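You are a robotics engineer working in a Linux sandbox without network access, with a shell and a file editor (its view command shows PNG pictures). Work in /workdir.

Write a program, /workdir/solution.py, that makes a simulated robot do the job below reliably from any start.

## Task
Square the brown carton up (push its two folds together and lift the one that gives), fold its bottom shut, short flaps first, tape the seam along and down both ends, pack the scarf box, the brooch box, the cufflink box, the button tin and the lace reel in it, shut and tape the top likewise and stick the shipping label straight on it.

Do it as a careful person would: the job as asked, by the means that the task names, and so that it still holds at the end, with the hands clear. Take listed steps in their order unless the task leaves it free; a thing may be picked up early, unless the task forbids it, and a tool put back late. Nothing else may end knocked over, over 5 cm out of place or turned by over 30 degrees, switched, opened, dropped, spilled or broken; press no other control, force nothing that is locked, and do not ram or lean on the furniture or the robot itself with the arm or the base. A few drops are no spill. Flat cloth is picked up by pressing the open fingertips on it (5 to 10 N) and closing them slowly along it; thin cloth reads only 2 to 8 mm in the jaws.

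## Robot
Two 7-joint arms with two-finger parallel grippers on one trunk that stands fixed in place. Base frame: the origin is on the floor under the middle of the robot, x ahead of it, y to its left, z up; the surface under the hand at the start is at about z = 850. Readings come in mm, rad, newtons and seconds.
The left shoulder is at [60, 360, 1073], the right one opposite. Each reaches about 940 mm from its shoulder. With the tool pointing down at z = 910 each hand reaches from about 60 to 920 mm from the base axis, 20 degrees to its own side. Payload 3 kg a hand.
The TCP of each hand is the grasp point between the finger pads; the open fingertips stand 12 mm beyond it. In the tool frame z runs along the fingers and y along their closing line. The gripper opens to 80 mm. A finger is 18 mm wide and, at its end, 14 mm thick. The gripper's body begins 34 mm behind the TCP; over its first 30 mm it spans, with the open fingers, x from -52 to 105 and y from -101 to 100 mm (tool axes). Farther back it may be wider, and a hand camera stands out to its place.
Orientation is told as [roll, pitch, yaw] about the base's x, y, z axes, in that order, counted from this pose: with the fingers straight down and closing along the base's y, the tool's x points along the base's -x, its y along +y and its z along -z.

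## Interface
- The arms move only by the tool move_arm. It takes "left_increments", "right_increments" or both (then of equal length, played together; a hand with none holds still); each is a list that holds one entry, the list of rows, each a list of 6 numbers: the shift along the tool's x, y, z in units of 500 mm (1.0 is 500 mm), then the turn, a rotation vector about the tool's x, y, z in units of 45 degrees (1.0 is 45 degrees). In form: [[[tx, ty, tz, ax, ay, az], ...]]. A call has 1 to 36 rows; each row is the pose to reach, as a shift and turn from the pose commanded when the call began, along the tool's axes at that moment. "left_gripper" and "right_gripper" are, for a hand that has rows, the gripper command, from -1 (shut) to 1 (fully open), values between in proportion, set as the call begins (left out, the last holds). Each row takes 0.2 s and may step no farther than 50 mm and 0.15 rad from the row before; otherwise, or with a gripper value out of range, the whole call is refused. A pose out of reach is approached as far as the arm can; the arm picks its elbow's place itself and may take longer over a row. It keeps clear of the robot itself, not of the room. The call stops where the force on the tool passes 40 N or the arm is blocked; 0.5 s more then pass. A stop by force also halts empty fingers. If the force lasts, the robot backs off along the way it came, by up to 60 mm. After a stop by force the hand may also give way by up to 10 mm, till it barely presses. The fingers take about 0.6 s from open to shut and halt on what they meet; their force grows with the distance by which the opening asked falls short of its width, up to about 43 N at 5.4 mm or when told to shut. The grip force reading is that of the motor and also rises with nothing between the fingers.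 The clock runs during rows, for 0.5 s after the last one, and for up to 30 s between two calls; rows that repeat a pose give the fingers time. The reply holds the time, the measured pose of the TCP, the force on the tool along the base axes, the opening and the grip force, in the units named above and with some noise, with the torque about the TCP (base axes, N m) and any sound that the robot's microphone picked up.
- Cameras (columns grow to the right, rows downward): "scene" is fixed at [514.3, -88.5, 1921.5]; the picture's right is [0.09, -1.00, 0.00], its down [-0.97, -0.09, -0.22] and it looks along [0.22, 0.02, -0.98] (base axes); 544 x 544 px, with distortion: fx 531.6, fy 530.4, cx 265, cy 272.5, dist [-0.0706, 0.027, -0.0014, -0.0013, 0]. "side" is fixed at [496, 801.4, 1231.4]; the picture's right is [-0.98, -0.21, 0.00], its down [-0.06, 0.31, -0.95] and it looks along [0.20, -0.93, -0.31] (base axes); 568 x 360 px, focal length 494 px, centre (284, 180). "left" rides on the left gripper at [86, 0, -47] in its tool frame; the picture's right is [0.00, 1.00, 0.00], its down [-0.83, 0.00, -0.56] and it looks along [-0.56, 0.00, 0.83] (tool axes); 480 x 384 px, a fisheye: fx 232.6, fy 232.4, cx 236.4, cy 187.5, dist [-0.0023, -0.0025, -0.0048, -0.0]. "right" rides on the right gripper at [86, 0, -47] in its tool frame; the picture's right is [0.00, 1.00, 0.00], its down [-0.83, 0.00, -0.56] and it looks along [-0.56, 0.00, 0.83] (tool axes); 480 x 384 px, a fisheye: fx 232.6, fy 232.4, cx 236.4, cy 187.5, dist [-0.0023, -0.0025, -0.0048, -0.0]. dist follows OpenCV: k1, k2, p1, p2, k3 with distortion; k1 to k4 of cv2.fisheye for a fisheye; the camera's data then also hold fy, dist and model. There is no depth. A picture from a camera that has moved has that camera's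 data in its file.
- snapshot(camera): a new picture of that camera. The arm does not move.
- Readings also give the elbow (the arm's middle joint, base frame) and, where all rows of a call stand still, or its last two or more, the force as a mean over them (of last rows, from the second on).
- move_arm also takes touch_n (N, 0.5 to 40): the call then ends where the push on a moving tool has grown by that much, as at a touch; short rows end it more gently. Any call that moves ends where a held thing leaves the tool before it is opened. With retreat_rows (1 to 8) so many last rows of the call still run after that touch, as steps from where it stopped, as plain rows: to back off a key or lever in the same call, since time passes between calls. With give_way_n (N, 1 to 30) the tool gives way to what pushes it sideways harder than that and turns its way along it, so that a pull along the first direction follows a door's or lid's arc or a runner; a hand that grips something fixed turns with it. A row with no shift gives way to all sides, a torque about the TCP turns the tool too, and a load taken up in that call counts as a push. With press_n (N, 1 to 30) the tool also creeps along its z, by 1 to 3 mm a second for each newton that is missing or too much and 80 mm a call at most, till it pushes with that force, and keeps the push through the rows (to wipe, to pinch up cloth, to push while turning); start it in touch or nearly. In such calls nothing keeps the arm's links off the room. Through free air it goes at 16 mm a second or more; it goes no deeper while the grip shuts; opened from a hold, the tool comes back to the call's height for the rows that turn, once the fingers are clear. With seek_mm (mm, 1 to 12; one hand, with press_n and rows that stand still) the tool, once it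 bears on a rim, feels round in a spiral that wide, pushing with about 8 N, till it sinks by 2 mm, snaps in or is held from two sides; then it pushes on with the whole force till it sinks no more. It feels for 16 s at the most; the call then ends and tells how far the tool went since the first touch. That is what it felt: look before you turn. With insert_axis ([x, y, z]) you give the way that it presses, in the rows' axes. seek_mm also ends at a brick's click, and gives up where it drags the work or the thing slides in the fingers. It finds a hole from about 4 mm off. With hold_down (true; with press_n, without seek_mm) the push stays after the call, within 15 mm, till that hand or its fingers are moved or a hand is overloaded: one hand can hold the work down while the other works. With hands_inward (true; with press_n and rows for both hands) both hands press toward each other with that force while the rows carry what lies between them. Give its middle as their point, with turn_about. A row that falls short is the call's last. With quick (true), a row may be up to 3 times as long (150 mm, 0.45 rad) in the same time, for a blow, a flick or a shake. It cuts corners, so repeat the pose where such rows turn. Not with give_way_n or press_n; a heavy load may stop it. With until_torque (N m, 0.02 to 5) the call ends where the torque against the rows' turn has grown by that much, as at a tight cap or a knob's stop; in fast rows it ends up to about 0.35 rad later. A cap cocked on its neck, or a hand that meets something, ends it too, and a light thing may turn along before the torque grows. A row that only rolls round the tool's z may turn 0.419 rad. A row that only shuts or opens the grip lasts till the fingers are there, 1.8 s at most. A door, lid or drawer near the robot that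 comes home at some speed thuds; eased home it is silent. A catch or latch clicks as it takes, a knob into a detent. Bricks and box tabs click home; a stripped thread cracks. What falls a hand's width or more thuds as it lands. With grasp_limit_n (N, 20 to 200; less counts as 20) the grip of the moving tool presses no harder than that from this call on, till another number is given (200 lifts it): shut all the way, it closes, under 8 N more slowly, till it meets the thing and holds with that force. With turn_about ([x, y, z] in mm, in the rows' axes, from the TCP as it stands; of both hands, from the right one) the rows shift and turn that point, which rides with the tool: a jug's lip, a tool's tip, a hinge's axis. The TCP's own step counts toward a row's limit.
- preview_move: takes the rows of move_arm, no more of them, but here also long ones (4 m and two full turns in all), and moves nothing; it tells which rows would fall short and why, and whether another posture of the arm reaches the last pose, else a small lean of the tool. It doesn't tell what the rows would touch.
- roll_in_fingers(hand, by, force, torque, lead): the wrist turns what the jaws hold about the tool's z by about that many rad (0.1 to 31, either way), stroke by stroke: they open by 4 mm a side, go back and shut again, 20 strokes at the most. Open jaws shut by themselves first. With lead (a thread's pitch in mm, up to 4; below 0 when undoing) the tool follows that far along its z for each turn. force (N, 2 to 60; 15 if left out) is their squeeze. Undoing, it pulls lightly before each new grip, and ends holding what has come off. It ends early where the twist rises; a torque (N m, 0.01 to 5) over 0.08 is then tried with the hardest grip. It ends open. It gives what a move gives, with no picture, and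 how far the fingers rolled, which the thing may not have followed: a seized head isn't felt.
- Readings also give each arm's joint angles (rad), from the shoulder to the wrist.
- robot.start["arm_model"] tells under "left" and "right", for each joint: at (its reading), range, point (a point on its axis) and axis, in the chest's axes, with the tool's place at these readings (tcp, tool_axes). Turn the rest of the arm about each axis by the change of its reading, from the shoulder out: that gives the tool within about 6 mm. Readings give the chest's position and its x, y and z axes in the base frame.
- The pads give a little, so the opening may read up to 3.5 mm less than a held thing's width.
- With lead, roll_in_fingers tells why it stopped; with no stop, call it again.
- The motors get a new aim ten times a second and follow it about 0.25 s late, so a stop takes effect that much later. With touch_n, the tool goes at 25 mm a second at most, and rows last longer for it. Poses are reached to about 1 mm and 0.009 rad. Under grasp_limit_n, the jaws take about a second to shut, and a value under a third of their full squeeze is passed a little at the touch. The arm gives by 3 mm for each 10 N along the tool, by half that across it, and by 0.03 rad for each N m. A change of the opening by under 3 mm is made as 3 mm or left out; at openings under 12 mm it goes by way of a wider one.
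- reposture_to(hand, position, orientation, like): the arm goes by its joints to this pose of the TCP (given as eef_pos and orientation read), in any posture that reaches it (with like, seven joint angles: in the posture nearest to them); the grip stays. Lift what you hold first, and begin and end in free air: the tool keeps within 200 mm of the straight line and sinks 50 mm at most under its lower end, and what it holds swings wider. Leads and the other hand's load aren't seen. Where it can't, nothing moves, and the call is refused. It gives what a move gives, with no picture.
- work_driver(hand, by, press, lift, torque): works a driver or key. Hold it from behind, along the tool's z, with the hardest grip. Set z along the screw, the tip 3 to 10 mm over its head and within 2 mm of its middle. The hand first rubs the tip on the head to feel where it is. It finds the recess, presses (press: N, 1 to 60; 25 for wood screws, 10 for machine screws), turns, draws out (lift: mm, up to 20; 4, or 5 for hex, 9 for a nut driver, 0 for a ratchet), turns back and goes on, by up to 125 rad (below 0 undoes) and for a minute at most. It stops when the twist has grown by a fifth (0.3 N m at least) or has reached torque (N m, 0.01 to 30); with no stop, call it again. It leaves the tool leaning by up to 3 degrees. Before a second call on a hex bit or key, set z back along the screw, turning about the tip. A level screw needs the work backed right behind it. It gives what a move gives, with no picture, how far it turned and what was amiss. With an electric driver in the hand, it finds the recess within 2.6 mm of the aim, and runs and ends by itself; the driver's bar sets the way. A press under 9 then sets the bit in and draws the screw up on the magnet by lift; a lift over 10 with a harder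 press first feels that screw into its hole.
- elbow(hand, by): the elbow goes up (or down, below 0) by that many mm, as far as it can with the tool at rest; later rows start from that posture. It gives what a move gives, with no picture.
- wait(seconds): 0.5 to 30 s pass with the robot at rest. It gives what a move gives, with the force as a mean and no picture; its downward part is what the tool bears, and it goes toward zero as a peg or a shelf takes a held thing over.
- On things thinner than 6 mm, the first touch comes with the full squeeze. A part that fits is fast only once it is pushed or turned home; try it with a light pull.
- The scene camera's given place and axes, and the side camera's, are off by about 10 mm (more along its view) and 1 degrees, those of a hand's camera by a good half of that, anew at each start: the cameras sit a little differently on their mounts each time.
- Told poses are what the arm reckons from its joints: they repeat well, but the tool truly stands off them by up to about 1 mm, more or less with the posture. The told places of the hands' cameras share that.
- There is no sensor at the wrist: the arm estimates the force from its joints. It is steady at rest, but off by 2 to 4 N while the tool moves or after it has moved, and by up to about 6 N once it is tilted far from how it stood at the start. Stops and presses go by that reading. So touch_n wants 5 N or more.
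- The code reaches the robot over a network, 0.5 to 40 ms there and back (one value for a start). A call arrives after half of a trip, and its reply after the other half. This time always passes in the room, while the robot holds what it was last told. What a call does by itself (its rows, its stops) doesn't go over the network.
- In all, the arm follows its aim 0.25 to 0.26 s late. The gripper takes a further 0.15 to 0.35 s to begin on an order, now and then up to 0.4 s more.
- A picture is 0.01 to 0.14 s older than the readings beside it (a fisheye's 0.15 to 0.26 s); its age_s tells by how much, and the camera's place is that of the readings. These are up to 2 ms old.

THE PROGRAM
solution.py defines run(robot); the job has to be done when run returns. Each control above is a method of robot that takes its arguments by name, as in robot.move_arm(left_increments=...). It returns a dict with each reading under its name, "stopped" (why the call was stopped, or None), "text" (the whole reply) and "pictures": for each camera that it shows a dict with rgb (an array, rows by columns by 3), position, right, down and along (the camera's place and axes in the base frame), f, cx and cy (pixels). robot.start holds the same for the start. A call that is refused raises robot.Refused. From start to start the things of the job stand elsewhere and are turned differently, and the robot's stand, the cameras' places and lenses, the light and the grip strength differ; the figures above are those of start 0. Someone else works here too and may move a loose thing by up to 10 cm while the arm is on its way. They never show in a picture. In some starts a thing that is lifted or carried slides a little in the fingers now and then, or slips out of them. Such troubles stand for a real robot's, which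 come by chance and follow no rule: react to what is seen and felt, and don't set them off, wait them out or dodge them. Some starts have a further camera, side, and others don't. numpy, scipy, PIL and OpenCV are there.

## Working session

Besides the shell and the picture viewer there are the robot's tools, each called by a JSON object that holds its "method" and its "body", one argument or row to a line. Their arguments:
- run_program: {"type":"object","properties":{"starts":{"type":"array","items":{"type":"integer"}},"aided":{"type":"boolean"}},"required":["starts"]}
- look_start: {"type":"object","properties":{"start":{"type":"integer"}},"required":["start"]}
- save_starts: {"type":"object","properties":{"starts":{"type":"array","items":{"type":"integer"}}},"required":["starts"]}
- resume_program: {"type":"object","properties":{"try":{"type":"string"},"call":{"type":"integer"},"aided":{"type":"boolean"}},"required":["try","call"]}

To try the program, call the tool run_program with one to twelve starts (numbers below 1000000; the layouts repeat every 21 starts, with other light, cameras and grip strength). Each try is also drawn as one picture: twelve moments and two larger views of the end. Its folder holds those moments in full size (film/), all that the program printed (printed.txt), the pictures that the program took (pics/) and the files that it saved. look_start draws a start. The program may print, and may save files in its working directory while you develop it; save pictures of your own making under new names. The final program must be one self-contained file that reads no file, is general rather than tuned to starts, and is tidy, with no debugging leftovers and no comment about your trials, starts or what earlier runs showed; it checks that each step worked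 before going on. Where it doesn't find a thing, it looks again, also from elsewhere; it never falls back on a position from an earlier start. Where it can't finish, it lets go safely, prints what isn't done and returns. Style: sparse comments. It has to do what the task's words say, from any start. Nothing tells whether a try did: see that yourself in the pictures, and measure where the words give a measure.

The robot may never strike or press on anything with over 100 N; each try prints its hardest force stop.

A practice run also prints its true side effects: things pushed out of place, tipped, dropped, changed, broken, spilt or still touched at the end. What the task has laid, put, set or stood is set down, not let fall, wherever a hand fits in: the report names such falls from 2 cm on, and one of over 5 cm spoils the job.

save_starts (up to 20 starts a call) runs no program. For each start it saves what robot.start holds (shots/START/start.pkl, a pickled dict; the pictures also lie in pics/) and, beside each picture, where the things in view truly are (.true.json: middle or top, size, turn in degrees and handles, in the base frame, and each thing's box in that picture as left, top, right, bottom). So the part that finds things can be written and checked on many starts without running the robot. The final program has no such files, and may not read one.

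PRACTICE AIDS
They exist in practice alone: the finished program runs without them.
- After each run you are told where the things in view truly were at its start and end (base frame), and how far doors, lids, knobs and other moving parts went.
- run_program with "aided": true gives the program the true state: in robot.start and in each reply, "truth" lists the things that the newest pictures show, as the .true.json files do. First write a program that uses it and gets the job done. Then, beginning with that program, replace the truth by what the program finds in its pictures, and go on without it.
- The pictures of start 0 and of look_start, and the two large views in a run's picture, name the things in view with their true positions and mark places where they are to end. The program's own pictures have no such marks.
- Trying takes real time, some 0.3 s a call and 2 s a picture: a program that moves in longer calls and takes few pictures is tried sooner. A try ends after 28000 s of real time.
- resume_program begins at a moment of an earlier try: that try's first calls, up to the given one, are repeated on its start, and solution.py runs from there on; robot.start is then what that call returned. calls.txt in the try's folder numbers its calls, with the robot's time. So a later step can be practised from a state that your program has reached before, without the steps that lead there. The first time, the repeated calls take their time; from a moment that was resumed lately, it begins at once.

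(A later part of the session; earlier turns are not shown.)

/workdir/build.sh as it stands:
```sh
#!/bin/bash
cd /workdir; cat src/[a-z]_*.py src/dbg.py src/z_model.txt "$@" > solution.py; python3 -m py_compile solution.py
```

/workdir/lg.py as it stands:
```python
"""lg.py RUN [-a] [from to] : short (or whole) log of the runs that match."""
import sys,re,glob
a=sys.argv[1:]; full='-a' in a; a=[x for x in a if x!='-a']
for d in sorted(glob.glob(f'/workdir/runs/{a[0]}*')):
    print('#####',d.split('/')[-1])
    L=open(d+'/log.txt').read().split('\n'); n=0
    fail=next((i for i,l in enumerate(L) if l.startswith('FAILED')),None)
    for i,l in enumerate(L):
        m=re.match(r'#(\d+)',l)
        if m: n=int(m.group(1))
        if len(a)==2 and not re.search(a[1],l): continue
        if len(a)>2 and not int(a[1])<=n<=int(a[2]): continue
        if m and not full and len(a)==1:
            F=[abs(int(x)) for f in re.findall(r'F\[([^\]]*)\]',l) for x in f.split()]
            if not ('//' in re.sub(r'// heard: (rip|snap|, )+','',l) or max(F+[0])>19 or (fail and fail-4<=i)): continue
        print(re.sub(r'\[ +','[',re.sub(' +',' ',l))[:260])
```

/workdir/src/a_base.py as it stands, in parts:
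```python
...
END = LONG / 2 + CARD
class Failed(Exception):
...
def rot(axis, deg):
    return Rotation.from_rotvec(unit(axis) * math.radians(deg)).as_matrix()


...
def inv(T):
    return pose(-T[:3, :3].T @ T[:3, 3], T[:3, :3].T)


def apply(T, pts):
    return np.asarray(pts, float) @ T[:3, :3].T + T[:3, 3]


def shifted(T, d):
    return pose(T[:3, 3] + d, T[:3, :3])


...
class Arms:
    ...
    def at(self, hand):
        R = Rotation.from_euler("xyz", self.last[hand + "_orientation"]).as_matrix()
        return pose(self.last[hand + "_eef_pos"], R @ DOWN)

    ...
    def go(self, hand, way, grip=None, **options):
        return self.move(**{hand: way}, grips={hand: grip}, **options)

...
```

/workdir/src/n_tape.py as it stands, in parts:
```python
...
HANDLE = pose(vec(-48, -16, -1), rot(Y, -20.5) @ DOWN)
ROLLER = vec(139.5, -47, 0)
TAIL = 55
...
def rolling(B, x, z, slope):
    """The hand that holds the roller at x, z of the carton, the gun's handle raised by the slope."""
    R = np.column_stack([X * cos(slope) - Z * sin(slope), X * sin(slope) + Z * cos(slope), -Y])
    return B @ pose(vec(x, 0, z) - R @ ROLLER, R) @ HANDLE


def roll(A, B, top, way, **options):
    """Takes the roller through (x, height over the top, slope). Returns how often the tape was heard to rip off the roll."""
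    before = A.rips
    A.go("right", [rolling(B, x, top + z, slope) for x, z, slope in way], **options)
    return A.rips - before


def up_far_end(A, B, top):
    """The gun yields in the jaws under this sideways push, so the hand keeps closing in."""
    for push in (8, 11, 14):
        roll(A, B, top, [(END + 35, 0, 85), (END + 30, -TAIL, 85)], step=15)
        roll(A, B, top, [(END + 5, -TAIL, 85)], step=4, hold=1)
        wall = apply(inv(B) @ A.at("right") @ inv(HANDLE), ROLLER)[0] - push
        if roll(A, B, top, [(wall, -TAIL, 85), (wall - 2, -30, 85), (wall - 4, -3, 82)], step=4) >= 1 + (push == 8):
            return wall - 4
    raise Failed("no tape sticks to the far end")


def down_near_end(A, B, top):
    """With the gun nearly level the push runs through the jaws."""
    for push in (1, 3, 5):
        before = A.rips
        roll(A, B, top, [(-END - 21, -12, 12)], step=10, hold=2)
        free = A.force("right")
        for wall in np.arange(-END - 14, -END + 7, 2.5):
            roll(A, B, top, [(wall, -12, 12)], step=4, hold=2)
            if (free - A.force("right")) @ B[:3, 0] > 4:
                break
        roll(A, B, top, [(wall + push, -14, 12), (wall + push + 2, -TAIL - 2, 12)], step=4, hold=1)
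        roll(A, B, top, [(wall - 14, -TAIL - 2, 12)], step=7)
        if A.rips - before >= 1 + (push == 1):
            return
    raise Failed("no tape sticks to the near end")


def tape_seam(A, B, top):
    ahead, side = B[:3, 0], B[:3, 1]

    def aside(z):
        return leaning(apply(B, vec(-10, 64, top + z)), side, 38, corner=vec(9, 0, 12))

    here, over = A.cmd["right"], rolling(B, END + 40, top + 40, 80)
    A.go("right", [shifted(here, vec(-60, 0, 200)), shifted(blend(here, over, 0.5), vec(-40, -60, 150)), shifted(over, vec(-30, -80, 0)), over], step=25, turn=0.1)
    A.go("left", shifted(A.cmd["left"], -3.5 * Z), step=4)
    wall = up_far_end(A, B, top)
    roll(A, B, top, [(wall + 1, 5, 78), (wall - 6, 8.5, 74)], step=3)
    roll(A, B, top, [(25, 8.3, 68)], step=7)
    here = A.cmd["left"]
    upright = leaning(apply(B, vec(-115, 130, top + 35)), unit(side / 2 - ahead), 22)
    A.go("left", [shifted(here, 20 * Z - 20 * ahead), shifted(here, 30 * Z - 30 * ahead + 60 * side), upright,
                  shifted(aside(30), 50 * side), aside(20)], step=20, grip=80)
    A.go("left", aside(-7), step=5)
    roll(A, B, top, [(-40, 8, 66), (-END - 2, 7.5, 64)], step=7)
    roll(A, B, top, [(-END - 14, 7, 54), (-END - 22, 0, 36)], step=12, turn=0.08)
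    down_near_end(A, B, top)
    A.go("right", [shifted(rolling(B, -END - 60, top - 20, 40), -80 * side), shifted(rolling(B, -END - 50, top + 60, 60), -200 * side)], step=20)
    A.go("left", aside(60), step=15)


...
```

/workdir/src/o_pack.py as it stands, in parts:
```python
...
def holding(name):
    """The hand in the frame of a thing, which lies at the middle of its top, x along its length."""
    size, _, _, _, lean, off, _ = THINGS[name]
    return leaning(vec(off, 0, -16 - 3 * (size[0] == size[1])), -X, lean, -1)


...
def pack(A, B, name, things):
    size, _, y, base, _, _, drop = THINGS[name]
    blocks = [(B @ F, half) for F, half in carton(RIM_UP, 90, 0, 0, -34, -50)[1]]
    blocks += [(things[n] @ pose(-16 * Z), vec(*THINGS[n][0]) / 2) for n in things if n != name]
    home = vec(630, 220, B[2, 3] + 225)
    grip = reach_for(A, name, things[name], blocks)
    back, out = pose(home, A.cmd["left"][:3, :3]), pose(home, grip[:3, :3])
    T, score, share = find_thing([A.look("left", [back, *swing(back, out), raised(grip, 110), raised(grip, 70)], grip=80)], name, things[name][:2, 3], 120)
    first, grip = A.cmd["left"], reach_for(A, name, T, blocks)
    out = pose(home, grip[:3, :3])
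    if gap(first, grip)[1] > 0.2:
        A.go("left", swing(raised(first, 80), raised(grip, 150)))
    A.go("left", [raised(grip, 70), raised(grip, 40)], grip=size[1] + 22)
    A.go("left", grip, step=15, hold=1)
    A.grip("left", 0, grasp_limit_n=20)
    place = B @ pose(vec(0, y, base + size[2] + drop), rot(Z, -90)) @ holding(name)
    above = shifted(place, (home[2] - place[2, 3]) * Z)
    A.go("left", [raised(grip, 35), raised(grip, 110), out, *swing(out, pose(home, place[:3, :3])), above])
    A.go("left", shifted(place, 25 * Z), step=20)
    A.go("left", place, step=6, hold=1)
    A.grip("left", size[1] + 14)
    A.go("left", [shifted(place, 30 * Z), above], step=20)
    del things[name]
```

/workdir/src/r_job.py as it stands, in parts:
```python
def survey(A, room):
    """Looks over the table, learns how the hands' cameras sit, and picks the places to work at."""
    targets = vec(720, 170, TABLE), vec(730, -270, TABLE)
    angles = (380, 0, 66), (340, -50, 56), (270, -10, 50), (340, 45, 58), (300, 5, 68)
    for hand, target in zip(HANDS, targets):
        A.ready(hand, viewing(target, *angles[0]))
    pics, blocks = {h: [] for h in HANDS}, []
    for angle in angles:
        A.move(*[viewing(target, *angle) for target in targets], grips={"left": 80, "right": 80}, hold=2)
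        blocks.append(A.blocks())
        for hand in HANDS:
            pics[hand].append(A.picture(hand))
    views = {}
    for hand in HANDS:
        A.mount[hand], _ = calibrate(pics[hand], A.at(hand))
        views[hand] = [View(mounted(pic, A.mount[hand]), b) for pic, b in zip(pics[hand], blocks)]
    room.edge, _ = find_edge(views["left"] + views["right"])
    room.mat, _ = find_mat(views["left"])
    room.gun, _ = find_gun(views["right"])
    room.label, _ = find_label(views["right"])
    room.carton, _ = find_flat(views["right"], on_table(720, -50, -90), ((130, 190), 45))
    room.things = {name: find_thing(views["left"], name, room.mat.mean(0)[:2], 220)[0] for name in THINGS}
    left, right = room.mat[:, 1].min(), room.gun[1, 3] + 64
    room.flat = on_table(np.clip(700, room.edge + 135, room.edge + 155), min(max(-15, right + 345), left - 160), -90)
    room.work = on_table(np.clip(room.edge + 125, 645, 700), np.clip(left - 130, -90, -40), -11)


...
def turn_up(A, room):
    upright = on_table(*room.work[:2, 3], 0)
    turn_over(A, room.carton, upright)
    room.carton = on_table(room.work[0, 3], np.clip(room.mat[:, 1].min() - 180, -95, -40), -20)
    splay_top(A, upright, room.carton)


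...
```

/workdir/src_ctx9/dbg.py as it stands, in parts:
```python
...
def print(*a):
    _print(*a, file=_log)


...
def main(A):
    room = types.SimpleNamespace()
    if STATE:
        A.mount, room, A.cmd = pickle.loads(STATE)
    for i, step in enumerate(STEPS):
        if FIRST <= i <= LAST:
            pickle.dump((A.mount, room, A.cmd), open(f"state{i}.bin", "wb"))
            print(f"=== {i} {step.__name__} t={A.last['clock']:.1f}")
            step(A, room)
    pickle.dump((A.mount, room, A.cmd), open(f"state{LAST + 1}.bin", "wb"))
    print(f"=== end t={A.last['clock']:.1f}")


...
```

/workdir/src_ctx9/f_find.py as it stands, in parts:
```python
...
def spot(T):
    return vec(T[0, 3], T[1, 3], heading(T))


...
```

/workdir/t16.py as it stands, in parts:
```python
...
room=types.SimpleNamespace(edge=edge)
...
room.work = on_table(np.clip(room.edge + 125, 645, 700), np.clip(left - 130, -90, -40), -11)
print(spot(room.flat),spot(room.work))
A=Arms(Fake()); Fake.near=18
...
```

```bash
cd /workdir && python3 - <<'E'
s=open('src/n_tape.py').read()
a=s.index('def up_far_end'); b=s.index('def tape_seam')
s=s[:a]+'''def tape_end(A, B, top, out, slope, heights, push):
    """Rolls along the far (1) or near (-1) end wall. The gun yields in the jaws under this push, so the hand keeps closing in."""
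    first, last = heights
    for more in (0, 3, 6):
        before = A.rips
        roll(A, B, top, [(out * (END + 26), first, slope)], step=15)
        roll(A, B, top, [(out * (END + 6), first, slope)], step=4, hold=1)
        wall = apply(inv(B) @ A.at("right") @ inv(HANDLE), ROLLER)[0] - out * (push + more)
        roll(A, B, top, [(wall, first, slope), (wall - 4 * out, last, slope)], step=4)
        if A.rips - before >= 1 + (more == 0):
            return wall - 4 * out
        roll(A, B, top, [(out * (END + 26), last, slope)], step=10)
    raise Failed("no tape sticks to the carton's end")


'''+s[b:]
s=s.replace('''    wall = up_far_end(A, B, top)
''','''    wall = tape_end(A, B, top, 1, 85, (-TAIL, -3), 8)
''').replace('''    down_near_end(A, B, top)
    A.go("right", [shifted(rolling(B, -END - 60, top - 20, 40), -80 * side),''','''    wall = tape_end(A, B, top, -1, 22, (-8, -TAIL), 4)
    roll(A, B, top, [(wall - 22, -TAIL, 24)], step=8)
    A.go("right", [shifted(rolling(B, -END - 50, top - 20, 45), -80 * side),''')
s=s.replace('''(wall + 1, 5, 78), (wall - 6, 8.5, 74)''','''(wall + 1, 5, 80), (wall - 6, 8.5, 75)''')
s=s.replace('''    """Takes the roller through (x, height over the top, slope). Returns how often the tape was heard to rip off the roll."""
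    before = A.rips
''','''    """Takes the roller through (x, height over the top, slope)."""
''').replace('''    return A.rips - before


def tape_end''','''

def tape_end''')
open('src/n_tape.py','w').write(s)
s=open('src/r_job.py').read()
s=s.replace("np.clip(room.edge + 125, 645, 700)","np.clip(room.edge + 125, 670, 700)").replace("-95, -40), -20)","-95, -40), -23)")
open('src/r_job.py','w').write(s)
s=open('src/o_pack.py').read()
s=s.replace("rot(Z, -90)) @ holding(name)","rot(Z, -90 if lean > 10 else -100)) @ holding(name)").replace("size, _, y, base, _, _, drop","size, _, y, base, lean, _, drop")
open('src/o_pack.py','w').write(s)
E
python3 t16.py 1 551 -543 | cut -c1-150; python3 t16.py 6 520 -543 | cut -c1-150
```

```text
[700.   -83.15 -90.  ] [676.   -53.15 -11.  ]
== open_carton 6.9 1
== shut_bottom 102.49999999999999 33
  ~~ arms 16 right j6/hand row 3/3 fold_short:183:A.move(*both(a), step=5, turn=0.08)
  ~~ arms 13 right j6/hand row 2/2 fold_short:183:A.move(*both(a), step=5, turn=0.08)
  ~~ arms 11 right j6/hand row 1/1 fold_short:183:A.move(*both(a), step=5, turn=0.08)
  ~~ arms 9 right j6/hand row 2/5 fold_short:183:A.move(*both(a), step=5, turn=0.08)
  ~~ arms 16 right j6/hand row 1/4 fold_short:183:A.move(*both(a), step=5, turn=0.08)
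== tape_bottom 200.4 88
== turn_up 292.9000000000001 125
== fill 350.40000000000026 146
== shut_top 474.40000000000026 194
  ~~ arms 17 right j6/hand row 1/1 fold_short:183:A.move(*both(a), step=5, turn=0.08)
  ~~ arms 11 right j6/hand row 2/5 fold_short:183:A.move(*both(a), step=5, turn=0.08)
  ~~ arms 8 right j6/hand row 8/8 fold_flaps:222:A.go("right", [press(-12, 42, 15), press(-3, 27, 15)], step=
  ~~ arms 18 left j7/j6 row 7/10 fold_flaps:225:A.go("left", [corner(B, rim, 20), corner(B, rim, 42)], turn=
== tape_top 586.5000000000001 255
== label 679.6999999999999 293
[ 675.   -103.35  -90.  ] [645.   -73.35 -11.  ]
== open_carton 6.9 1
== shut_bottom 99.5 33
  ~~ arms 16 right j6/hand row 5/5 fold_short:183:A.move(*both(a), step=5, turn=0.08)
  ~~ arms 14 right j6/hand row 5/5 fold_short:183:A.move(*both(a), step=5, turn=0.08)
  ~~ arms 15 right j6/hand row 2/5 fold_short:183:A.move(*both(a), step=5, turn=0.08)
  ~~ arms 13 right j6/hand row 3/3 fold_short:183:A.move(*both(a), step=5, turn=0.08)
  ~~ arms 10 right j6/hand row 2/2 fold_short:183:A.move(*both(a), step=5, turn=0.08)
  ~~ arms 8 right j6/hand row 1/1 fold_short:183:A.move(*both(a), step=5, turn=0.08)
  ~~ arms 9 right j6/hand row 2/5 fold_short:183:A.move(*both(a), step=5, turn=0.08)
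  ~~ arms 14 right j6/hand row 1/4 fold_short:183:A.move(*both(a), step=5, turn=0.08)
== tape_bottom 197.40000000000003 88
== turn_up 289.7000000000001 125
== fill 346.8000000000003 146
== shut_top 471.5000000000002 195
  ~~ arms 18 right j6/hand row 3/3 fold_short:183:A.move(*both(a), step=5, turn=0.08)
  ~~ arms 15 right j6/hand row 2/2 fold_short:183:A.move(*both(a), step=5, turn=0.08)
  ~~ arms 14 right j6/hand row 1/1 fold_short:183:A.move(*both(a), step=5, turn=0.08)
  ~~ arms 10 right j6/hand row 2/5 fold_short:183:A.move(*both(a), step=5, turn=0.08)
== tape_top 583.6000000000001 256
== label 676.8 294
```

```bash
cd /workdir && python3 - <<'E'
s=open('src/r_job.py').read()
s=s.replace('''    left, right = room.mat[:, 1].min(), room.gun[1, 3] + 64
''','''    lay_out(room)


def lay_out(room):
    left, right = room.mat[:, 1].min(), room.gun[1, 3] + 64
''')
open('src/r_job.py','w').write(s)
s=open('t16.py').read()
a=s.index('left, right = room.mat'); b=s.index('print(spot(room.flat)')
s=s[:a]+'lay_out(room)\n'+s[b:]
open('t16.py','w').write(s)
s=open('src/dbg.py').read()
s=s.replace('''            step(A, room)
''','''            step(A, room)
            if i == 0: print("ROOM flat", spot(room.flat), "work", spot(room.work))
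''')
open('src/dbg.py','w').write(s)
E
./build.sh
```

```text
(no output)
```

{"method": "run_program", "body": {
  "starts": [22,23,27,37],
  "aided": true
}}

```text
start 22: the program ran to its end; ended at 595 s after 270 calls; force stops 1, the hardest at 44 N; side effects: pc carton back top is still touched; pc carton left top is still touched; picture: runs/072_start22/film.png
truly, at the start (base frame, mm): scarf box middle [646.0, 304.0, 872.0], turned 36.0 degrees; brown carton inside top [692.0, -73.0, 928.0], turned -106.0 degrees; brooch box middle [657.0, 207.0, 871.0], turned 36.0 degrees; cufflink box middle [735.0, 263.0, 873.0], turned 36.0 degrees; button tin middle [706.0, 140.0, 873.0], turned 36.0 degrees; lace reel middle [784.0, 197.0, 873.0], turned 36.0 degrees; shipping label middle [871.0, -429.0, 925.0], turned -84.0 degrees; brown carton back bottom flap middle [608.0, -204.0, 861.0], turned to 0.0 degrees (shut 90.0, open 0.0); brown carton right bottom flap middle [602.0, -239.0, 854.0], turned to -0.0 degrees (shut 90.0, open 0.0); brown carton back wall middle [693.0, -229.0, 861.0], turned to 178.0 degrees (shut 90.0, open 0.0); brown carton right wall middle [683.0, -263.0, 854.0], turned to 2.0 degrees (shut 90.0, open 0.0); order board middle [696.0, 235.0, 854.0], turned 36.0 degrees; brown carton front bottom flap middle [650.0, -60.0, 852.0], turned to 0.0 degrees (shut 90.0, open 0.0); brown carton left bottom flap middle [664.0, -28.0, 858.0], turned to 0.0 degrees (shut 90.0, open 0.0); brown carton right top flap middle [765.0, -287.0, 854.0], turned to -0.0 degrees (shut 90.0, open 0.0); brown carton back top flap middle [779.0, -254.0, 861.0], turned to 0.0 degrees (shut 90.0, open 0.0)
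truly, at the end (base frame, mm): brown carton middle [666.0, -130.0, 902.0], turned 169.0 degrees; scarf box middle [677.0, -73.0, 868.0], turned -100.0 degrees; brown carton inside top [681.0, -54.0, 858.0], turned 169.0 degrees; brooch box middle [671.0, -99.0, 895.0], turned 80.0 degrees; cufflink box middle [687.0, -46.0, 897.0], turned -100.0 degrees; button tin middle [671.0, -97.0, 923.0], turned 116.0 degrees; lace reel middle [681.0, -42.0, 927.0], turned 64.0 degrees; shipping label middle [871.0, -429.0, 925.0], turned -84.0 degrees; brown carton left top flap middle [790.0, -75.0, 988.0], turned to 0.0 degrees (shut 90.0, open 0.0); brown carton right top flap middle [570.0, -34.0, 988.0], turned to 0.0 degrees (shut 90.0, open 0.0); brown carton back top flap middle [693.0, 23.0, 992.0], turned to -2.2 degrees (shut 90.0, open 0.0); brown carton left wall middle [790.0, -75.0, 903.0], turned to 89.2 degrees (shut 90.0, open 0.0); brown carton back wall middle [693.0, 21.0, 903.0], turned to 90.8 degrees (shut 90.0, open 0.0); brown carton front top flap middle [663.0, -150.0, 985.0], turned to -32.1 degrees (shut 90.0, open 0.0); brown carton left bottom flap middle [752.0, -68.0, 856.0], turned to 89.7 degrees (shut 90.0, open 0.0); brown carton right wall middle [570.0, -33.0, 903.0], turned to 89.2 degrees (shut 90.0, open 0.0)
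truly, parts that move: brown carton back bottom flap turns from 90 (shut) to 0 (open) degrees: 0 at the start, -67.8 to 90.3 on the way, 89.8 at the end; brown carton right bottom flap turns from 90 (shut) to 0 (open) degrees: -0 at the start, -0 to 122.1 on the way, 89.7 at the end; brown carton back wall turns from 90 (shut) to 0 (open) degrees: 178 at the start, 45 to 178 on the way, 90.8 at the end; brown carton right wall turns from 90 (shut) to 0 (open) degrees: 2 at the start, 2 to 135 on the way, 89.2 at the end; brown carton front bottom flap turns from 90 (shut) to 0 (open) degrees: 0 at the start, -68.2 to 90.3 on the way, 89.9 at the end; brown carton left bottom flap turns from 90 (shut) to 0 (open) degrees: 0 at the start, -1.1 to 113 on the way, 89.7 at the end; brown carton right top flap turns from 90 (shut) to 0 (open) degrees: -0 at the start, -0.3 to -0 on the way, 0 at the end; brown carton back top flap turns from 90 (shut) to 0 (open) degrees: 0 at the start, -81.5 to 2.1 on the way, -2.2 at the end

start 23: the program ran to its end; ended at 589 s after 265 calls; force stops 1, the hardest at 41 N; side effects: pc carton back top is still touched; pc carton left top is still touched; picture: runs/072_start23/film.png
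truly, at the start (base frame, mm): brown carton middle [715.0, -14.0, 852.0], turned -95.0 degrees; scarf box middle [686.0, 278.0, 872.0], turned 83.0 degrees; brown carton inside top [671.0, -11.0, 928.0], turned -95.0 degrees; brooch box middle [764.0, 220.0, 871.0], turned 83.0 degrees; cufflink box middle [776.0, 315.0, 873.0], turned 83.0 degrees; button tin middle [847.0, 210.0, 873.0], turned 83.0 degrees; lace reel middle [858.0, 305.0, 873.0], turned 83.0 degrees; shipping label middle [984.0, -318.0, 925.0], turned -89.0 degrees; brown carton back bottom flap middle [615.0, -157.0, 861.0], turned to 0.0 degrees (shut 90.0, open 0.0); brown carton right bottom flap middle [616.0, -192.0, 854.0], turned to -0.0 degrees (shut 90.0, open 0.0); brown carton back wall middle [703.0, -164.0, 861.0], turned to 178.0 degrees (shut 90.0, open 0.0); brown carton right wall middle [701.0, -199.0, 854.0], turned to 2.0 degrees (shut 90.0, open 0.0); brown carton front bottom flap middle [627.0, -7.0, 852.0], turned to 0.0 degrees (shut 90.0, open 0.0); brown carton left bottom flap middle [633.0, 27.0, 858.0], turned to 0.0 degrees (shut 90.0, open 0.0); brown carton back top flap middle [792.0, -171.0, 861.0], turned to 0.0 degrees (shut 90.0, open 0.0); order board middle [770.0, 268.0, 854.0], turned 83.0 degrees
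truly, at the end (base frame, mm): brown carton middle [683.0, -115.0, 902.0], turned 169.0 degrees; scarf box middle [697.0, -57.0, 868.0], turned -100.0 degrees; brown carton inside top [697.0, -39.0, 858.0], turned 169.0 degrees; brooch box middle [692.0, -85.0, 895.0], turned -100.0 degrees; cufflink box middle [702.0, -30.0, 897.0], turned 80.0 degrees; button tin middle [693.0, -82.0, 924.0], turned -77.0 degrees; lace reel middle [703.0, -30.0, 927.0], turned 53.0 degrees; shipping label middle [984.0, -318.0, 925.0], turned -89.0 degrees; brown carton left top flap middle [806.0, -60.0, 987.0], turned to -0.9 degrees (shut 90.0, open 0.0); brown carton back top flap middle [709.0, 38.0, 992.0], turned to -1.6 degrees (shut 90.0, open 0.0); brown carton right top flap middle [586.0, -18.0, 988.0], turned to 0.0 degrees (shut 90.0, open 0.0); brown carton left wall middle [806.0, -60.0, 903.0], turned to 88.6 degrees (shut 90.0, open 0.0); brown carton front top flap middle [679.0, -135.0, 985.0], turned to -31.8 degrees (shut 90.0, open 0.0); brown carton back wall middle [708.0, 37.0, 903.0], turned to 91.4 degrees (shut 90.0, open 0.0); brown carton left bottom flap middle [768.0, -54.0, 856.0], turned to 89.7 degrees (shut 90.0, open 0.0); brown carton right wall middle [586.0, -18.0, 903.0], turned to 88.6 degrees (shut 90.0, open 0.0)
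truly, parts that move: brown carton back bottom flap turns from 90 (shut) to 0 (open) degrees: 0 at the start, -68.2 to 90.3 on the way, 89.9 at the end; brown carton right bottom flap turns from 90 (shut) to 0 (open) degrees: -0 at the start, -0 to 122.2 on the way, 89.7 at the end; brown carton back wall turns from 90 (shut) to 0 (open) degrees: 178 at the start, 45 to 178 on the way, 91.4 at the end; brown carton right wall turns from 90 (shut) to 0 (open) degrees: 2 at the start, 2 to 135 on the way, 88.6 at the end; brown carton front bottom flap turns from 90 (shut) to 0 (open) degrees: 0 at the start, -67.8 to 90.3 on the way, 89.9 at the end; brown carton left bottom flap turns from 90 (shut) to 0 (open) degrees: 0 at the start, -0.1 to 113.4 on the way, 89.7 at the end; brown carton back top flap turns from 90 (shut) to 0 (open) degrees: 0 at the start, -82 to 3.2 on the way, -1.6 at the end; brown carton right top flap turns from 90 (shut) to 0 (open) degrees: -0 at the start, -0 to -0 on the way, 0 at the end

start 27: the program ran to its end; ended at 156 s after 79 calls; force stops 1, the hardest at 46 N; side effects: pc carton back bottom is still touched; pc carton right bottom is still touched; picture: runs/072_start27/film.png
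truly, at the start (base frame, mm): scarf box middle [711.0, 286.0, 872.0], turned 16.0 degrees; brown carton inside top [681.0, -95.0, 928.0], turned -83.0 degrees; brooch box middle [687.0, 191.0, 871.0], turned 16.0 degrees; cufflink box middle [780.0, 217.0, 873.0], turned 16.0 degrees; button tin middle [710.0, 111.0, 873.0], turned 16.0 degrees; lace reel middle [802.0, 137.0, 873.0], turned 16.0 degrees; shipping label middle [874.0, -425.0, 925.0], turned -91.0 degrees; brown carton back bottom flap middle [656.0, -249.0, 861.0], turned to 0.0 degrees (shut 90.0, open 0.0); brown carton right bottom flap middle [664.0, -283.0, 854.0], turned to -0.0 degrees (shut 90.0, open 0.0); brown carton front bottom flap middle [637.0, -100.0, 852.0], turned to 0.0 degrees (shut 90.0, open 0.0); order board middle [734.0, 204.0, 854.0], turned 16.0 degrees; brown carton left bottom flap middle [636.0, -65.0, 858.0], turned to 0.0 degrees (shut 90.0, open 0.0); brown carton back wall middle [744.0, -238.0, 861.0], turned to 178.0 degrees (shut 90.0, open 0.0); brown carton right wall middle [749.0, -273.0, 854.0], turned to 2.0 degrees (shut 90.0, open 0.0); skein middle [680.0, 460.0, 867.0], turned 110.0 degrees
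truly, at the end (base frame, mm): brown carton middle [705.0, -152.0, 976.0], turned -10.0 degrees; scarf box middle [711.0, 286.0, 872.0], turned 16.0 degrees; brown carton inside top [718.0, -76.0, 1021.0], turned -10.0 degrees; brooch box middle [687.0, 191.0, 871.0], turned 16.0 degrees; cufflink box middle [780.0, 217.0, 873.0], turned 16.0 degrees; button tin middle [710.0, 114.0, 873.0], turned 16.0 degrees; lace reel middle [802.0, 137.0, 873.0], turned 16.0 degrees; shipping label middle [874.0, -425.0, 925.0], turned -91.0 degrees; brown carton right bottom flap middle [774.0, -97.0, 1038.0], turned to 66.5 degrees (shut 90.0, open 0.0); brown carton back bottom flap middle [694.0, 3.0, 1065.0], turned to -2.8 degrees (shut 90.0, open 0.0); brown carton left bottom flap middle [589.0, -56.0, 1061.0], turned to -0.8 degrees (shut 90.0, open 0.0); brown carton front bottom flap middle [701.0, -173.0, 1059.0], turned to -34.0 degrees (shut 90.0, open 0.0); brown carton right wall middle [809.0, -95.0, 976.0], turned to 104.7 degrees (shut 90.0, open 0.0); brown carton back wall middle [694.0, 1.0, 976.0], turned to 75.3 degrees (shut 90.0, open 0.0); brown carton left wall middle [589.0, -56.0, 976.0], turned to 104.7 degrees (shut 90.0, open 0.0); brown carton right top flap middle [809.0, -95.0, 892.0], turned to -0.0 degrees (shut 90.0, open 0.0)
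truly, parts that move: brown carton back bottom flap turns from 90 (shut) to 0 (open) degrees: 0 at the start, -68.3 to 0.4 on the way, -2.8 at the end; brown carton right bottom flap turns from 90 (shut) to 0 (open) degrees: -0 at the start, -0 to 66.5 on the way, 66.5 at the end; brown carton front bottom flap turns from 90 (shut) to 0 (open) degrees: 0 at the start, -67.8 to 0 on the way, -34 at the end; brown carton left bottom flap turns from 90 (shut) to 0 (open) degrees: 0 at the start, -0.8 to 0 on the way, -0.8 at the end; brown carton back wall turns from 90 (shut) to 0 (open) degrees: 178 at the start, 45 to 178 on the way, 75.3 at the end; brown carton right wall turns from 90 (shut) to 0 (open) degrees: 2 at the start, 2 to 135 on the way, 104.7 at the end; brown carton left wall turns from 90 (shut) to 0 (open) degrees: 2 at the start, 2 to 135 on the way, 104.7 at the end; brown carton left top flap turns from 90 (shut) to 0 (open) degrees: 0 at the start, 0 to 0 on the way, 0 at the end

start 37: the program ran to its end; ended at 471 s after 217 calls; force stops 0; side effects: pc carton front top is still touched; picture: runs/072_start37/film.png
truly, at the start (base frame, mm): scarf box middle [614.0, 380.0, 872.0], turned 85.0 degrees; brown carton inside top [631.0, 61.0, 928.0], turned -94.0 degrees; brooch box middle [695.0, 325.0, 871.0], turned 85.0 degrees; cufflink box middle [703.0, 421.0, 873.0], turned 85.0 degrees; button tin middle [778.0, 318.0, 873.0], turned 85.0 degrees; lace reel middle [786.0, 414.0, 873.0], turned 85.0 degrees; shipping label middle [861.0, -273.0, 925.0], turned -87.0 degrees; brown carton back bottom flap middle [576.0, -86.0, 861.0], turned to 0.0 degrees (shut 90.0, open 0.0); brown carton right bottom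 flap middle [577.0, -121.0, 854.0], turned to -0.0 degrees (shut 90.0, open 0.0); brown carton front bottom flap middle [587.0, 64.0, 852.0], turned to 0.0 degrees (shut 90.0, open 0.0); brown carton back wall middle [665.0, -92.0, 861.0], turned to 178.0 degrees (shut 90.0, open 0.0); brown carton left bottom flap middle [593.0, 99.0, 858.0], turned to 0.0 degrees (shut 90.0, open 0.0); brown carton right wall middle [662.0, -127.0, 854.0], turned to 2.0 degrees (shut 90.0, open 0.0); brown carton left wall middle [678.0, 93.0, 858.0], turned to 2.0 degrees (shut 90.0, open 0.0); order board middle [699.0, 373.0, 854.0], turned 85.0 degrees; brown carton back top flap middle [753.0, -98.0, 861.0], turned to 0.0 degrees (shut 90.0, open 0.0)
truly, at the end (base frame, mm): brown carton middle [646.0, -108.0, 902.0], turned 157.0 degrees; scarf box middle [670.0, -54.0, 868.0], turned -113.0 degrees; brown carton inside top [677.0, -37.0, 858.0], turned 157.0 degrees; brooch box middle [660.0, -80.0, 894.0], turned -113.0 degrees; cufflink box middle [641.0, 121.0, 865.0], turned 40.0 degrees; button tin middle [778.0, 318.0, 873.0], turned 85.0 degrees; lace reel middle [786.0, 414.0, 873.0], turned 85.0 degrees; shipping label middle [861.0, -273.0, 925.0], turned -87.0 degrees; brown carton front top flap middle [634.0, -135.0, 977.0], turned to -50.8 degrees (shut 90.0, open 0.0); brown carton back top flap middle [714.0, 57.0, 982.0], turned to -40.1 degrees (shut 90.0, open 0.0); brown carton right top flap middle [572.0, 7.0, 987.0], turned to 0.0 degrees (shut 90.0, open 0.0); brown carton right wall middle [573.0, 8.0, 902.0], turned to 88.8 degrees (shut 90.0, open 0.0); brown carton front bottom flap middle [661.0, -73.0, 852.0], turned to 90.0 degrees (shut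 90.0, open 0.0); brown carton back wall middle [704.0, 34.0, 902.0], turned to 91.2 degrees (shut 90.0, open 0.0); brown carton right bottom flap middle [608.0, -7.0, 855.0], turned to 89.7 degrees (shut 90.0, open 0.0); brown carton left top flap middle [778.0, -81.0, 987.0], turned to -0.1 degrees (shut 90.0, open 0.0)
truly, parts that move: brown carton back bottom flap turns from 90 (shut) to 0 (open) degrees: 0 at the start, -68.7 to 90.3 on the way, 90 at the end; brown carton right bottom flap turns from 90 (shut) to 0 (open) degrees: -0 at the start, -0 to 121.8 on the way, 89.7 at the end; brown carton front bottom flap turns from 90 (shut) to 0 (open) degrees: 0 at the start, -68.2 to 90.3 on the way, 90 at the end; brown carton back wall turns from 90 (shut) to 0 (open) degrees: 178 at the start, 45 to 178 on the way, 91.2 at the end; brown carton left bottom flap turns from 90 (shut) to 0 (open) degrees: 0 at the start, -0.2 to 112.7 on the way, 89.7 at the end; brown carton right wall turns from 90 (shut) to 0 (open) degrees: 2 at the start, 2 to 135 on the way, 88.8 at the end; brown carton left wall turns from 90 (shut) to 0 (open) degrees: 2 at the start, 2 to 135 on the way, 88.8 at the end; brown carton back top flap turns from 90 (shut) to 0 (open) degrees: 0 at the start, -81.1 to 2.6 on the way, -40.1 at the end
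```

```bash
cd /workdir; python3 lg.py 072_start22; python3 lg.py 072_start27
```

```text
##### 072_start22
=== 0 survey t=0.0
SEEN p10 edge 551 score 0.48 cpu 0.5
SEEN p10 mat [693. 76. 847. 188. 698. 392. 545. 280.] score 0.42 cpu 0.9
SEEN p10 gun [750.9 -542.1 -0.6] err None score 0.53 cpu 1.0
SEEN p10 label [869.3 -426.8 5.6] err [-1.4 2.4 -0.4] score 0.64 cpu 0.4
SEEN p10 flat [734. -83.3 -106.1] err [-1.4 -1.4 -0.1] score 0.45 cpu 1.0
SEEN p10 thing scarf box [645.9 303.4 36.5] err [-0.4 -0.5 0.5] score 0.52 0.45 cpu 0.9
SEEN p10 thing brooch box [657.2 206.4 35.8] err [-0.1 -0.6 -0.2] score 0.54 0.52 cpu 0.4
SEEN p10 thing cufflink box [735.8 263.4 35.4] err [0.9 -0.1 -0.6] score 0.42 0.51 cpu 0.5
SEEN p10 thing button tin [706.2 139.9 0. ] err [0.2 -0.2 -36. ] score 0.55 0.65 cpu 0.2
SEEN p10 thing lace reel [783.2 195.9 0. ] err [-1.2 -0.4 -36. ] score 0.57 0.55 cpu 0.3
ROOM flat [700. -83.8 -90. ] work [676.1 -53.8 -11. ]
=== 1 open_carton t=16.4
#21 28s slide_flat:672 |r [706 -178 875] F[1 0 2] w80.1 // stopped in row 5 (right hand): the force on the tool changed by as much as was asked; the commanded pose now lies on the row's lin :: W2 b[- -0 0 0] t[- -0 - 0] at [714 -157 856] -106 v[96 -28 0]
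SEEN p11 flat [706.7 -84.7 -95.1] err [-1.2 -1.4 -0.1] score 0.47 cpu 0.4
#27 40s slide_flat:672 |r [698 -185 874] F[1 -2 1] w80.1 // stopped in row 5 (right hand): the force on the tool changed by as much as was asked; the commanded pose now lies on the row's lin :: W2 b[- -0 0 0] t[- -0 0 0] at [701 -160 856] -95 v[100 -10 0]
SEEN p12 flat [701.7 -83.3 -91.3] err [-0.7 -1.3 0.7] score 0.48 cpu 0.5
SEEN p13 tube [701.2 -82.8 -90.4] 41 score 0.38 err [1.9 -2.1 0.7] 0 cpu 0.7
SEEN p15 carton [674.9 -54. 14.8] [53 2 -1 1 0] score 0.32 err [-0.9 0.2 -0.5] [-0. 2. -1. 1. 0.] cpu 1.0
=== 2 shut_bottom t=138.7
SEEN p16 carton [673.9 -51.3 -10.6] [85 58 62 -6 -35] score 0.46 err [0.3 1.4 0.5] [-1. -1. 1. -3. -2.] cpu 0.4
SEEN p17 carton [675. -51. -7.9] [89 90 90 93 89] score 0.45 err [-0.8 0.9 0.1] [-0. 0. 0. 3. -1.] cpu 0.2
=== 3 tape_bottom t=246.5
SEEN p18 gun [750.8 -543.8 -0.3] err [-0.2 1.2 -0.3] score 0.50 cpu 0.2
SEEN p19 gun [750.4 -544.1 0.2] err [-0.6 0.9 0.2] score 0.55 cpu 0.2
SEEN p20 carton [671.3 -50.1 -7.3] [89 90 90 83 82] score 0.38 err [-4. -0.8 0.6] [0. 0. 0. -7. -9.] cpu 0.2
=== 4 turn_up t=346.6
SEEN p22 carton [676.8 -53.8 -0.4] [90 -2 3 2 4] score 0.32 err [0.4 0.6 -0.2] [-0. -2. 3. 1. 3.] cpu 1.6
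=== 5 fill t=410.3
SEEN p23 thing scarf box [645.5 302.8 36.5] err [-1.1 -0.7 0.5] score 0.62 0.35 cpu 0.4
SEEN p24 thing brooch box [657.2 206.4 35.8] err [-0.1 -0.6 -0.2] score 0.66 0.43 cpu 0.2
SEEN p25 thing cufflink box [733.2 261.4 36.2] err [-2.3 -0.2 0.2] score 0.44 0.40 cpu 0.1
#218 482s pack:1097 |l [739 268 892] F[-2 1 21] w61.1 :: W89 t[0 0 -51 -] at [677 -92 902] 157
SEEN p26 thing button tin [708.2 135.4 0. ] err [0.5 0.2 -36. ] score 0.48 0.52 cpu 0.0
SEEN p27 thing lace reel [786.2 191.4 0. ] err [-0.1 -0.6 -36. ] score 0.62 0.40 cpu 0.1
=== 6 shut_top t=553.8
#263 591s fold_short:836 |l [605 39 1014] F[0 1 0] w3.4 |r [737 -51 993] F[2 0 14] w0.0 :: W89 t[0 0 -32 -2] at [679 -54 903] 169
#264 592s fold_short:836 |l [605 39 1014] F[2 0 -1] w3.4 |r [737 -52 992] F[1 0 28] w0.0 :: W89 t[0 0 -32 -2] at [679 -54 903] 169
#265 593s fold_short:836 |l [605 39 1014] F[3 1 -1] w3.4 |r [738 -52 990] F[0 -1 38] w0.0 :: W89 t[0 0 -32 -2] at [679 -54 903] 170
#266 594s fold_short:836 |l [606 39 1014] F[1 2 0] w3.4 |r [741 -53 989] F[2 0 2] w9.9 // stopped in row 1 (right hand): the force on the tool passed its limit at 44 N (the readings are from after the stop); the commande :: W89 t[-0 0 -32 -2] at [680 -54 902] 
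FAILED ['main:1384', 'shut_top:1230', 'fold_flaps:867', 'fold_short:836', 'move:165'] stopped in row 1 (right hand): the force on the tool passed its limit at 44 N (the readings are from after the stop); the commanded pose is now the measured one
[-0.2 0.3 0.8 2.1 -0.5 0.6 0.7] [0.1 0.7 0.4 1.4 -0.2 1. -0.9]
#270 595s run:1447 wait :: W89 t[0 0 -32 -2] at [680 -54 902] 169

##### 072_start27
=== 0 survey t=0.0
SEEN p10 edge 552 score 0.51 cpu 0.5
SEEN p10 mat [677. 56. 860. 107. 793. 350. 610. 299.] score 0.39 cpu 0.9
SEEN p10 gun [752. -541.9 -0.2] err None score 0.53 cpu 0.8
SEEN p10 label [873.6 -422.3 -0.7] err [-0.5 2.7 0.3] score 0.67 cpu 0.4
SEEN p10 flat [723.9 -87.2 -82.2] err [-1.9 -0.8 0.8] score 0.48 cpu 1.0
SEEN p10 thing scarf box [710.9 285.6 15.8] err [-0.2 -0.3 -0.2] score 0.53 0.45 cpu 1.2
SEEN p10 thing brooch box [687.5 191.1 15.3] err [0.5 -0. -0.7] score 0.53 0.57 cpu 0.6
SEEN p10 thing cufflink box [780. 216.6 16. ] err [-0.1 -0.4 0. ] score 0.40 0.51 cpu 0.5
SEEN p10 thing button tin [709.5 111.6 0. ] err [-0.3 0.7 -16. ] score 0.52 0.60 cpu 0.2
SEEN p10 thing lace reel [801. 137.1 0. ] err [-0.9 0.4 -16. ] score 0.57 0.55 cpu 0.3
ROOM flat [700. -103.8 -90. ] work [676.7 -73.8 -11. ]
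=== 1 open_carton t=14.1
#19 26s slide_flat:672 |r [738 -187 875] F[-1 1 1] w79.9 // stopped in row 5 (right hand): the force on the tool changed by as much as was asked; the commanded pose now lies on the row's lin :: W2 b[- -0 0 0] t[- -0 0 0] at [734 -163 856] -83 v[99 13 0]
SEEN p11 flat [699.5 -102.2 -87.1] err [-0.8 -0.4 -0.1] score 0.51 cpu 0.4
#25 35s slide_flat:672 |r [704 -202 875] F[-1 0 1] w79.9 // stopped in row 5 (right hand): the force on the tool changed by as much as was asked; the commanded pose now lies on the row's lin :: W2 b[- -0 0 0] t[- -0 0 0] at [704 -178 856] -87 v[100 4 0]
SEEN p12 flat [700.9 -102.6 -89.9] err [-1.4 -1.1 0.1] score 0.49 cpu 0.5
SEEN p13 tube [702.5 -103.2 -89. ] 41 score 0.36 err [2.1 -1.2 0.9] 0 cpu 0.7
SEEN p15 carton [677.4 -73. 14.8] [53 1 -1 2 0] score 0.29 err [0.4 0.9 -0.3] [-0. 1. -1. 2. 0.] cpu 0.9
=== 2 shut_bottom t=131.5
#72 151s fold_short:836 |l [606 20 1087] F[6 -4 0] w3.8 |r [737 -60 1094] F[-12 9 28] w0.0 :: W85 b[-1 33 -33 -5] t[- -0 - -] at [667 -77 977] -13
#73 153s fold_short:836 |l [606 19 1087] F[2 -4 -3] w3.5 |r [736 -70 1068] F[1 4 17] w0.0 :: W107 b[-1 64 -37 -3] t[- -0 - -] at [701 -75 976] -10
#74 154s fold_short:836 |l [606 19 1087] F[4 -5 -4] w3.5 |r [735 -70 1066] F[0 5 33] w0.0 :: W107 b[-1 66 -43 -3] t[- -0 - -] at [701 -75 976] -10
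#75 155s fold_short:836 |l [608 20 1087] F[2 0 1] w3.5 |r [732 -66 1069] F[-7 3 5] w8.5 // stopped in row 2 (right hand): the force on the tool passed its limit at 46 N (the readings are from after the stop); the commande :: W106 b[-1 66 -35 -3] t[- -0 - -] at
FAILED ['main:1384', 'shut_bottom:1201', 'fold_flaps:867', 'fold_short:836', 'move:165'] stopped in row 2 (right hand): the force on the tool passed its limit at 46 N (the readings are from after the stop); the commanded pose is now the measured one
[-0.5 0.3 1.1 2. -0.5 0.8 0.7] [0.2 0.6 0.3 1.3 -0. 1.2 -1. ]
#79 156s run:1447 wait |r [733 -67 1067] F[-4 2 5] w0.0 q[0.2 0.6 0.3 1.3 -0. 1.2 -1. ] :: W105 b[-1 66 -34 -3] t[- -0 - -] at [699 -75 976] -10
```

```bash
cd /workdir && python3 lg.py 072_start37 | cut -c1-330; python3 lg.py 072_start23 | tail -22; ls -la --time-style=full-iso runs/072*/log.txt runs/072*/p01*.png
```

```text
##### 072_start37
=== 0 survey t=0.0
SEEN p10 edge 552 score 0.38 cpu 0.5
SEEN p10 mat [819. 269. 834. 459. 582. 478. 567. 289.] score 0.44 cpu 0.8
SEEN p10 gun [751.5 -394.4 -0.2] err [0.5 -0.4 -0.2] score 0.51 cpu 1.3
SEEN p10 label [860.1 -273.5 3.2] err [-0.9 -0.5 0.2] score 0.67 cpu 0.4
SEEN p10 flat [675.9 58.9 -94.1] err None score 0.43 cpu 0.9
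SEEN p10 thing scarf box [615.1 379.1 -94.6] err [-0.8 -1.2 0.4] score 0.47 0.37 cpu 0.5
SEEN p10 thing brooch box [696. 324.9 85.2] err [0. -1. 0.2] score 0.53 0.54 cpu 0.4
SEEN p10 thing cufflink box [704. 420.4 85.1] err [-0.5 -1. 0.1] score 0.47 0.38 cpu 0.4
SEEN p10 thing button tin [778.5 318.4 0. ] err [0.5 -0.5 -85. ] score 0.50 0.63 cpu 0.2
SEEN p10 thing lace reel [786.5 413.9 0. ] err [-0. -0.5 -85. ] score 0.56 0.58 cpu 0.3
ROOM flat [700. 14.6 -90. ] work [676.7 -40. -11. ]
=== 1 open_carton t=16.6
#20 28s slide_flat:672 |r [668 -41 875] F[-1 -1 1] w79.9 // stopped in row 5 (right hand): the force on the tool changed by as much as was asked; the commanded pose now lies on the row's lin :: W2 b[- -0 0 0] t[- -0 0 0] at [670 -17 856] -94 v[100 -7 0]
SEEN p11 flat [700. 15.2 -89.6] err None score 0.51 cpu 0.4
SEEN p12 tube [696.3 13.6 -88.8] 41 score 0.37 err [1.6 -2.4 0.4] -2 cpu 0.7
SEEN p14 carton [673.6 -41.3 14.1] [55 1 0 0 1] score 0.30 err [-0.7 -2.1 -1.1] [1. 1. 0. -0. 1.] cpu 1.0
=== 2 shut_bottom t=125.9
SEEN p15 carton [676.9 -39.6 -10.6] [85 59 62 -7 -35] score 0.41 err [1.5 0.7 0.4] [-1. -0. 0. -4. -2.] cpu 0.4
SEEN p16 carton [681.4 -39. -6.2] [87 90 90 94 88] score 0.43 err [1.6 0.2 0.7] [-1. 0. 0. 4. -2.] cpu 0.2
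=== 3 tape_bottom t=235.1
SEEN p17 gun [752.5 -394.5 0. ] err [1.5 -0.5 0. ] score 0.54 cpu 0.2
SEEN p18 gun [752.5 -395. 0. ] err [1.5 -1. 0. ] score 0.53 cpu 0.2
SEEN p19 carton [676.9 -37.5 -6.6] [90 90 90 84 86] score 0.35 err [-2.7 0.3 0.6] [1. 0. 0. -6. -4.] cpu 0.3
=== 4 turn_up t=330.8
SEEN p21 carton [677.7 -40.5 -0.9] [91 -1 2 0 4] score 0.32 err [1.3 -0.6 0.1] [0. -1. 2. -0. 3.] cpu 1.2
=== 5 fill t=392.9
SEEN p22 thing scarf box [615.1 378.8 85.5] err [-1.1 -1.2 0.5] score 0.61 0.32 cpu 0.3
SEEN p23 thing brooch box [696. 325.4 85.2] err [0.5 -1. 0.2] score 0.59 0.44 cpu 0.1
SEEN p24 thing cufflink box [703. 421.4 85.9] err [0.4 0. 0.9] score 0.53 0.35 cpu 0.1
#210 461s pack:1096 |l [702 414 923] F[1 -1 0] w62.0 :: W89 t[-0 0 -51 -] at [675 -37 902] 157
#211 462s pack:1097 |l [702 412 883] F[0 0 0] w62.0 :: W89 t[-0 0 -51 -] at [675 -37 902] 157
#212 465s pack:1098 |l [702 412 883] F[0 0 1] w39.3 g18 :: W89 t[-0 0 -51 -] at [675 -37 902] 157
#213 470s pack:1101 |l [658 70 1075] F[1 -1 -1] w1.7 // heard: thud // stopped in row 20 (left hand): the held thing left the tool; the commanded pose is now the measured one :: W89 t[-0 0 -51 -40] at [675 -37 902] 157
FAILED ['main:1384', 'fill:1225', 'pack:1101', 'go:171', 'move:165'] stopped in row 20 (left hand): the held thing left the tool; the commanded pose is now the measured one
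[-0.3 0.5 0.9 1.6 -0.2 1.2 1.7] [-0.1 0. 0.4 2.4 1.5 0.6 -0.5]
#217 471s run:1447 wait :: W89 t[-0 0 -51 -40] at [675 -37 902] 157

SEEN p21 carton [700.9 -39. -0.4] [91 -1 2 0 3] score 0.31 err [3. 0.5 0.4] [-0. -1. 2. -0. 3.] cpu 1.8
=== 5 fill t=401.2
SEEN p22 thing scarf box [685.9 277.5 83.4] err [-0.5 0. 0.4] score 0.53 0.32 cpu 0.2
SEEN p23 thing brooch box [764.4 220.4 82.6] err [0.4 -0.4 -0.4] score 0.52 0.46 cpu 0.2
#201 443s pack:1097 |l [764 212 880] F[-1 -1 2] w68.5 // the left forearm leant on something, up to 5 N :: W89 t[- 0 -50 -45] at [697 -36 902] 157
#202 446s pack:1098 |l [764 211 880] F[0 0 2] w44.2 g17 // the left wrist leant on something, up to 8 N :: W89 t[- 0 -50 -45] at [697 -37 902] 157
#203 454s pack:1101 |l [652 111 1075] F[1 2 -2] w44.2 // the left wrist leant on something, up to 4 N :: W89 t[-0 0 -51 -41] at [697 -35 902] 157
SEEN p24 thing cufflink box [776.4 315.9 83.4] err [0.9 -0.3 0.4] score 0.46 0.34 cpu 0.1
SEEN p25 thing button tin [846.9 210.9 0. ] err [0.9 0.2 -83. ] score 0.53 0.48 cpu 0.1
#223 501s pack:1097 |l [848 213 885] F[0 2 2] w72.8 |r [588 -130 994] F[-5 -10 6] w3.3 // the left forearm leant on something, up to 24 N :: W89 t[-0 0 -49 -56] at [695 -41 902] 157
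#224 504s pack:1098 |l [848 213 886] F[0 2 1] w50.7 g17 |r [588 -131 995] F[-4 -12 7] w3.3 // the left forearm leant on something, up to 25 N :: W89 t[-0 0 -48 -57] at [695 -42 902] 157
#225 512s pack:1101 |l [630 220 1075] F[0 0 -2] w50.7 // the left forearm leant on something, up to 23 N :: W89 t[-0 0 -50 -41] at [696 -35 902] 157
SEEN p26 thing lace reel [858.9 305.9 0. ] err [1. -0.8 -83. ] score 0.66 0.38 cpu 0.1
=== 6 shut_top t=548.0
#258 585s fold_short:836 |l [629 54 1014] F[0 -2 -2] w3.3 |r [762 -38 994] F[0 3 15] w0.0 :: W89 t[-0 0 -32 -2] at [695 -39 903] 170
#259 586s fold_short:836 |l [628 53 1014] F[2 -3 -2] w3.3 |r [762 -39 992] F[-1 1 29] w0.0 :: W89 t[0 0 -32 -2] at [695 -39 902] 170
#260 587s fold_short:836 |l [628 54 1014] F[2 -3 -2] w3.3 |r [762 -39 991] F[-1 2 39] w0.0 :: W89 t[0 0 -32 -2] at [695 -39 902] 170
#261 588s fold_short:836 |l [629 53 1014] F[2 -1 0] w3.3 |r [764 -40 990] F[0 1 4] w6.0 // stopped in row 1 (right hand): the force on the tool passed its limit at 41 N (the readings are from after the stop); the commande :: W89 t[-1 0 -32 -2] at [696 -39 902]
FAILED ['main:1384', 'shut_top:1230', 'fold_flaps:867', 'fold_short:836', 'move:165'] stopped in row 1 (right hand): the force on the tool passed its limit at 41 N (the readings are from after the stop); the commanded pose is now the measured one
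[-0.2 0.3 0.7 2. -0.5 0.6 0.6] [0.1 0.8 0.5 1.2 -0.3 1.1 -0.8]
#265 589s run:1447 wait :: W89 t[-1 0 -32 -2] at [696 -39 902] 169

-rw-r--r-- 1 agent agent  31972 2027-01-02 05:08:41.947795206 +0000 runs/072_start22/log.txt
-rw-r--r-- 1 agent agent 255890 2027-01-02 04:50:58.859079794 +0000 runs/072_start22/p01_left.png
-rw-r--r-- 1 agent agent  31958 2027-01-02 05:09:02.003582341 +0000 runs/072_start23/log.txt
-rw-r--r-- 1 agent agent 290020 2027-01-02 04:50:58.643153802 +0000 runs/072_start23/p01_left.png
-rw-r--r-- 1 agent agent  10157 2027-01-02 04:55:21.850529012 +0000 runs/072_start27/log.txt
-rw-r--r-- 1 agent agent 278035 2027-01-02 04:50:56.779079706 +0000 runs/072_start27/p01_left.png
-rw-r--r-- 1 agent agent  26052 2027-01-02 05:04:38.067525749 +0000 runs/072_start37/log.txt
-rw-r--r-- 1 agent agent 263715 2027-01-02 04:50:59.675079828 +0000 runs/072_start37/p01_left.png
```

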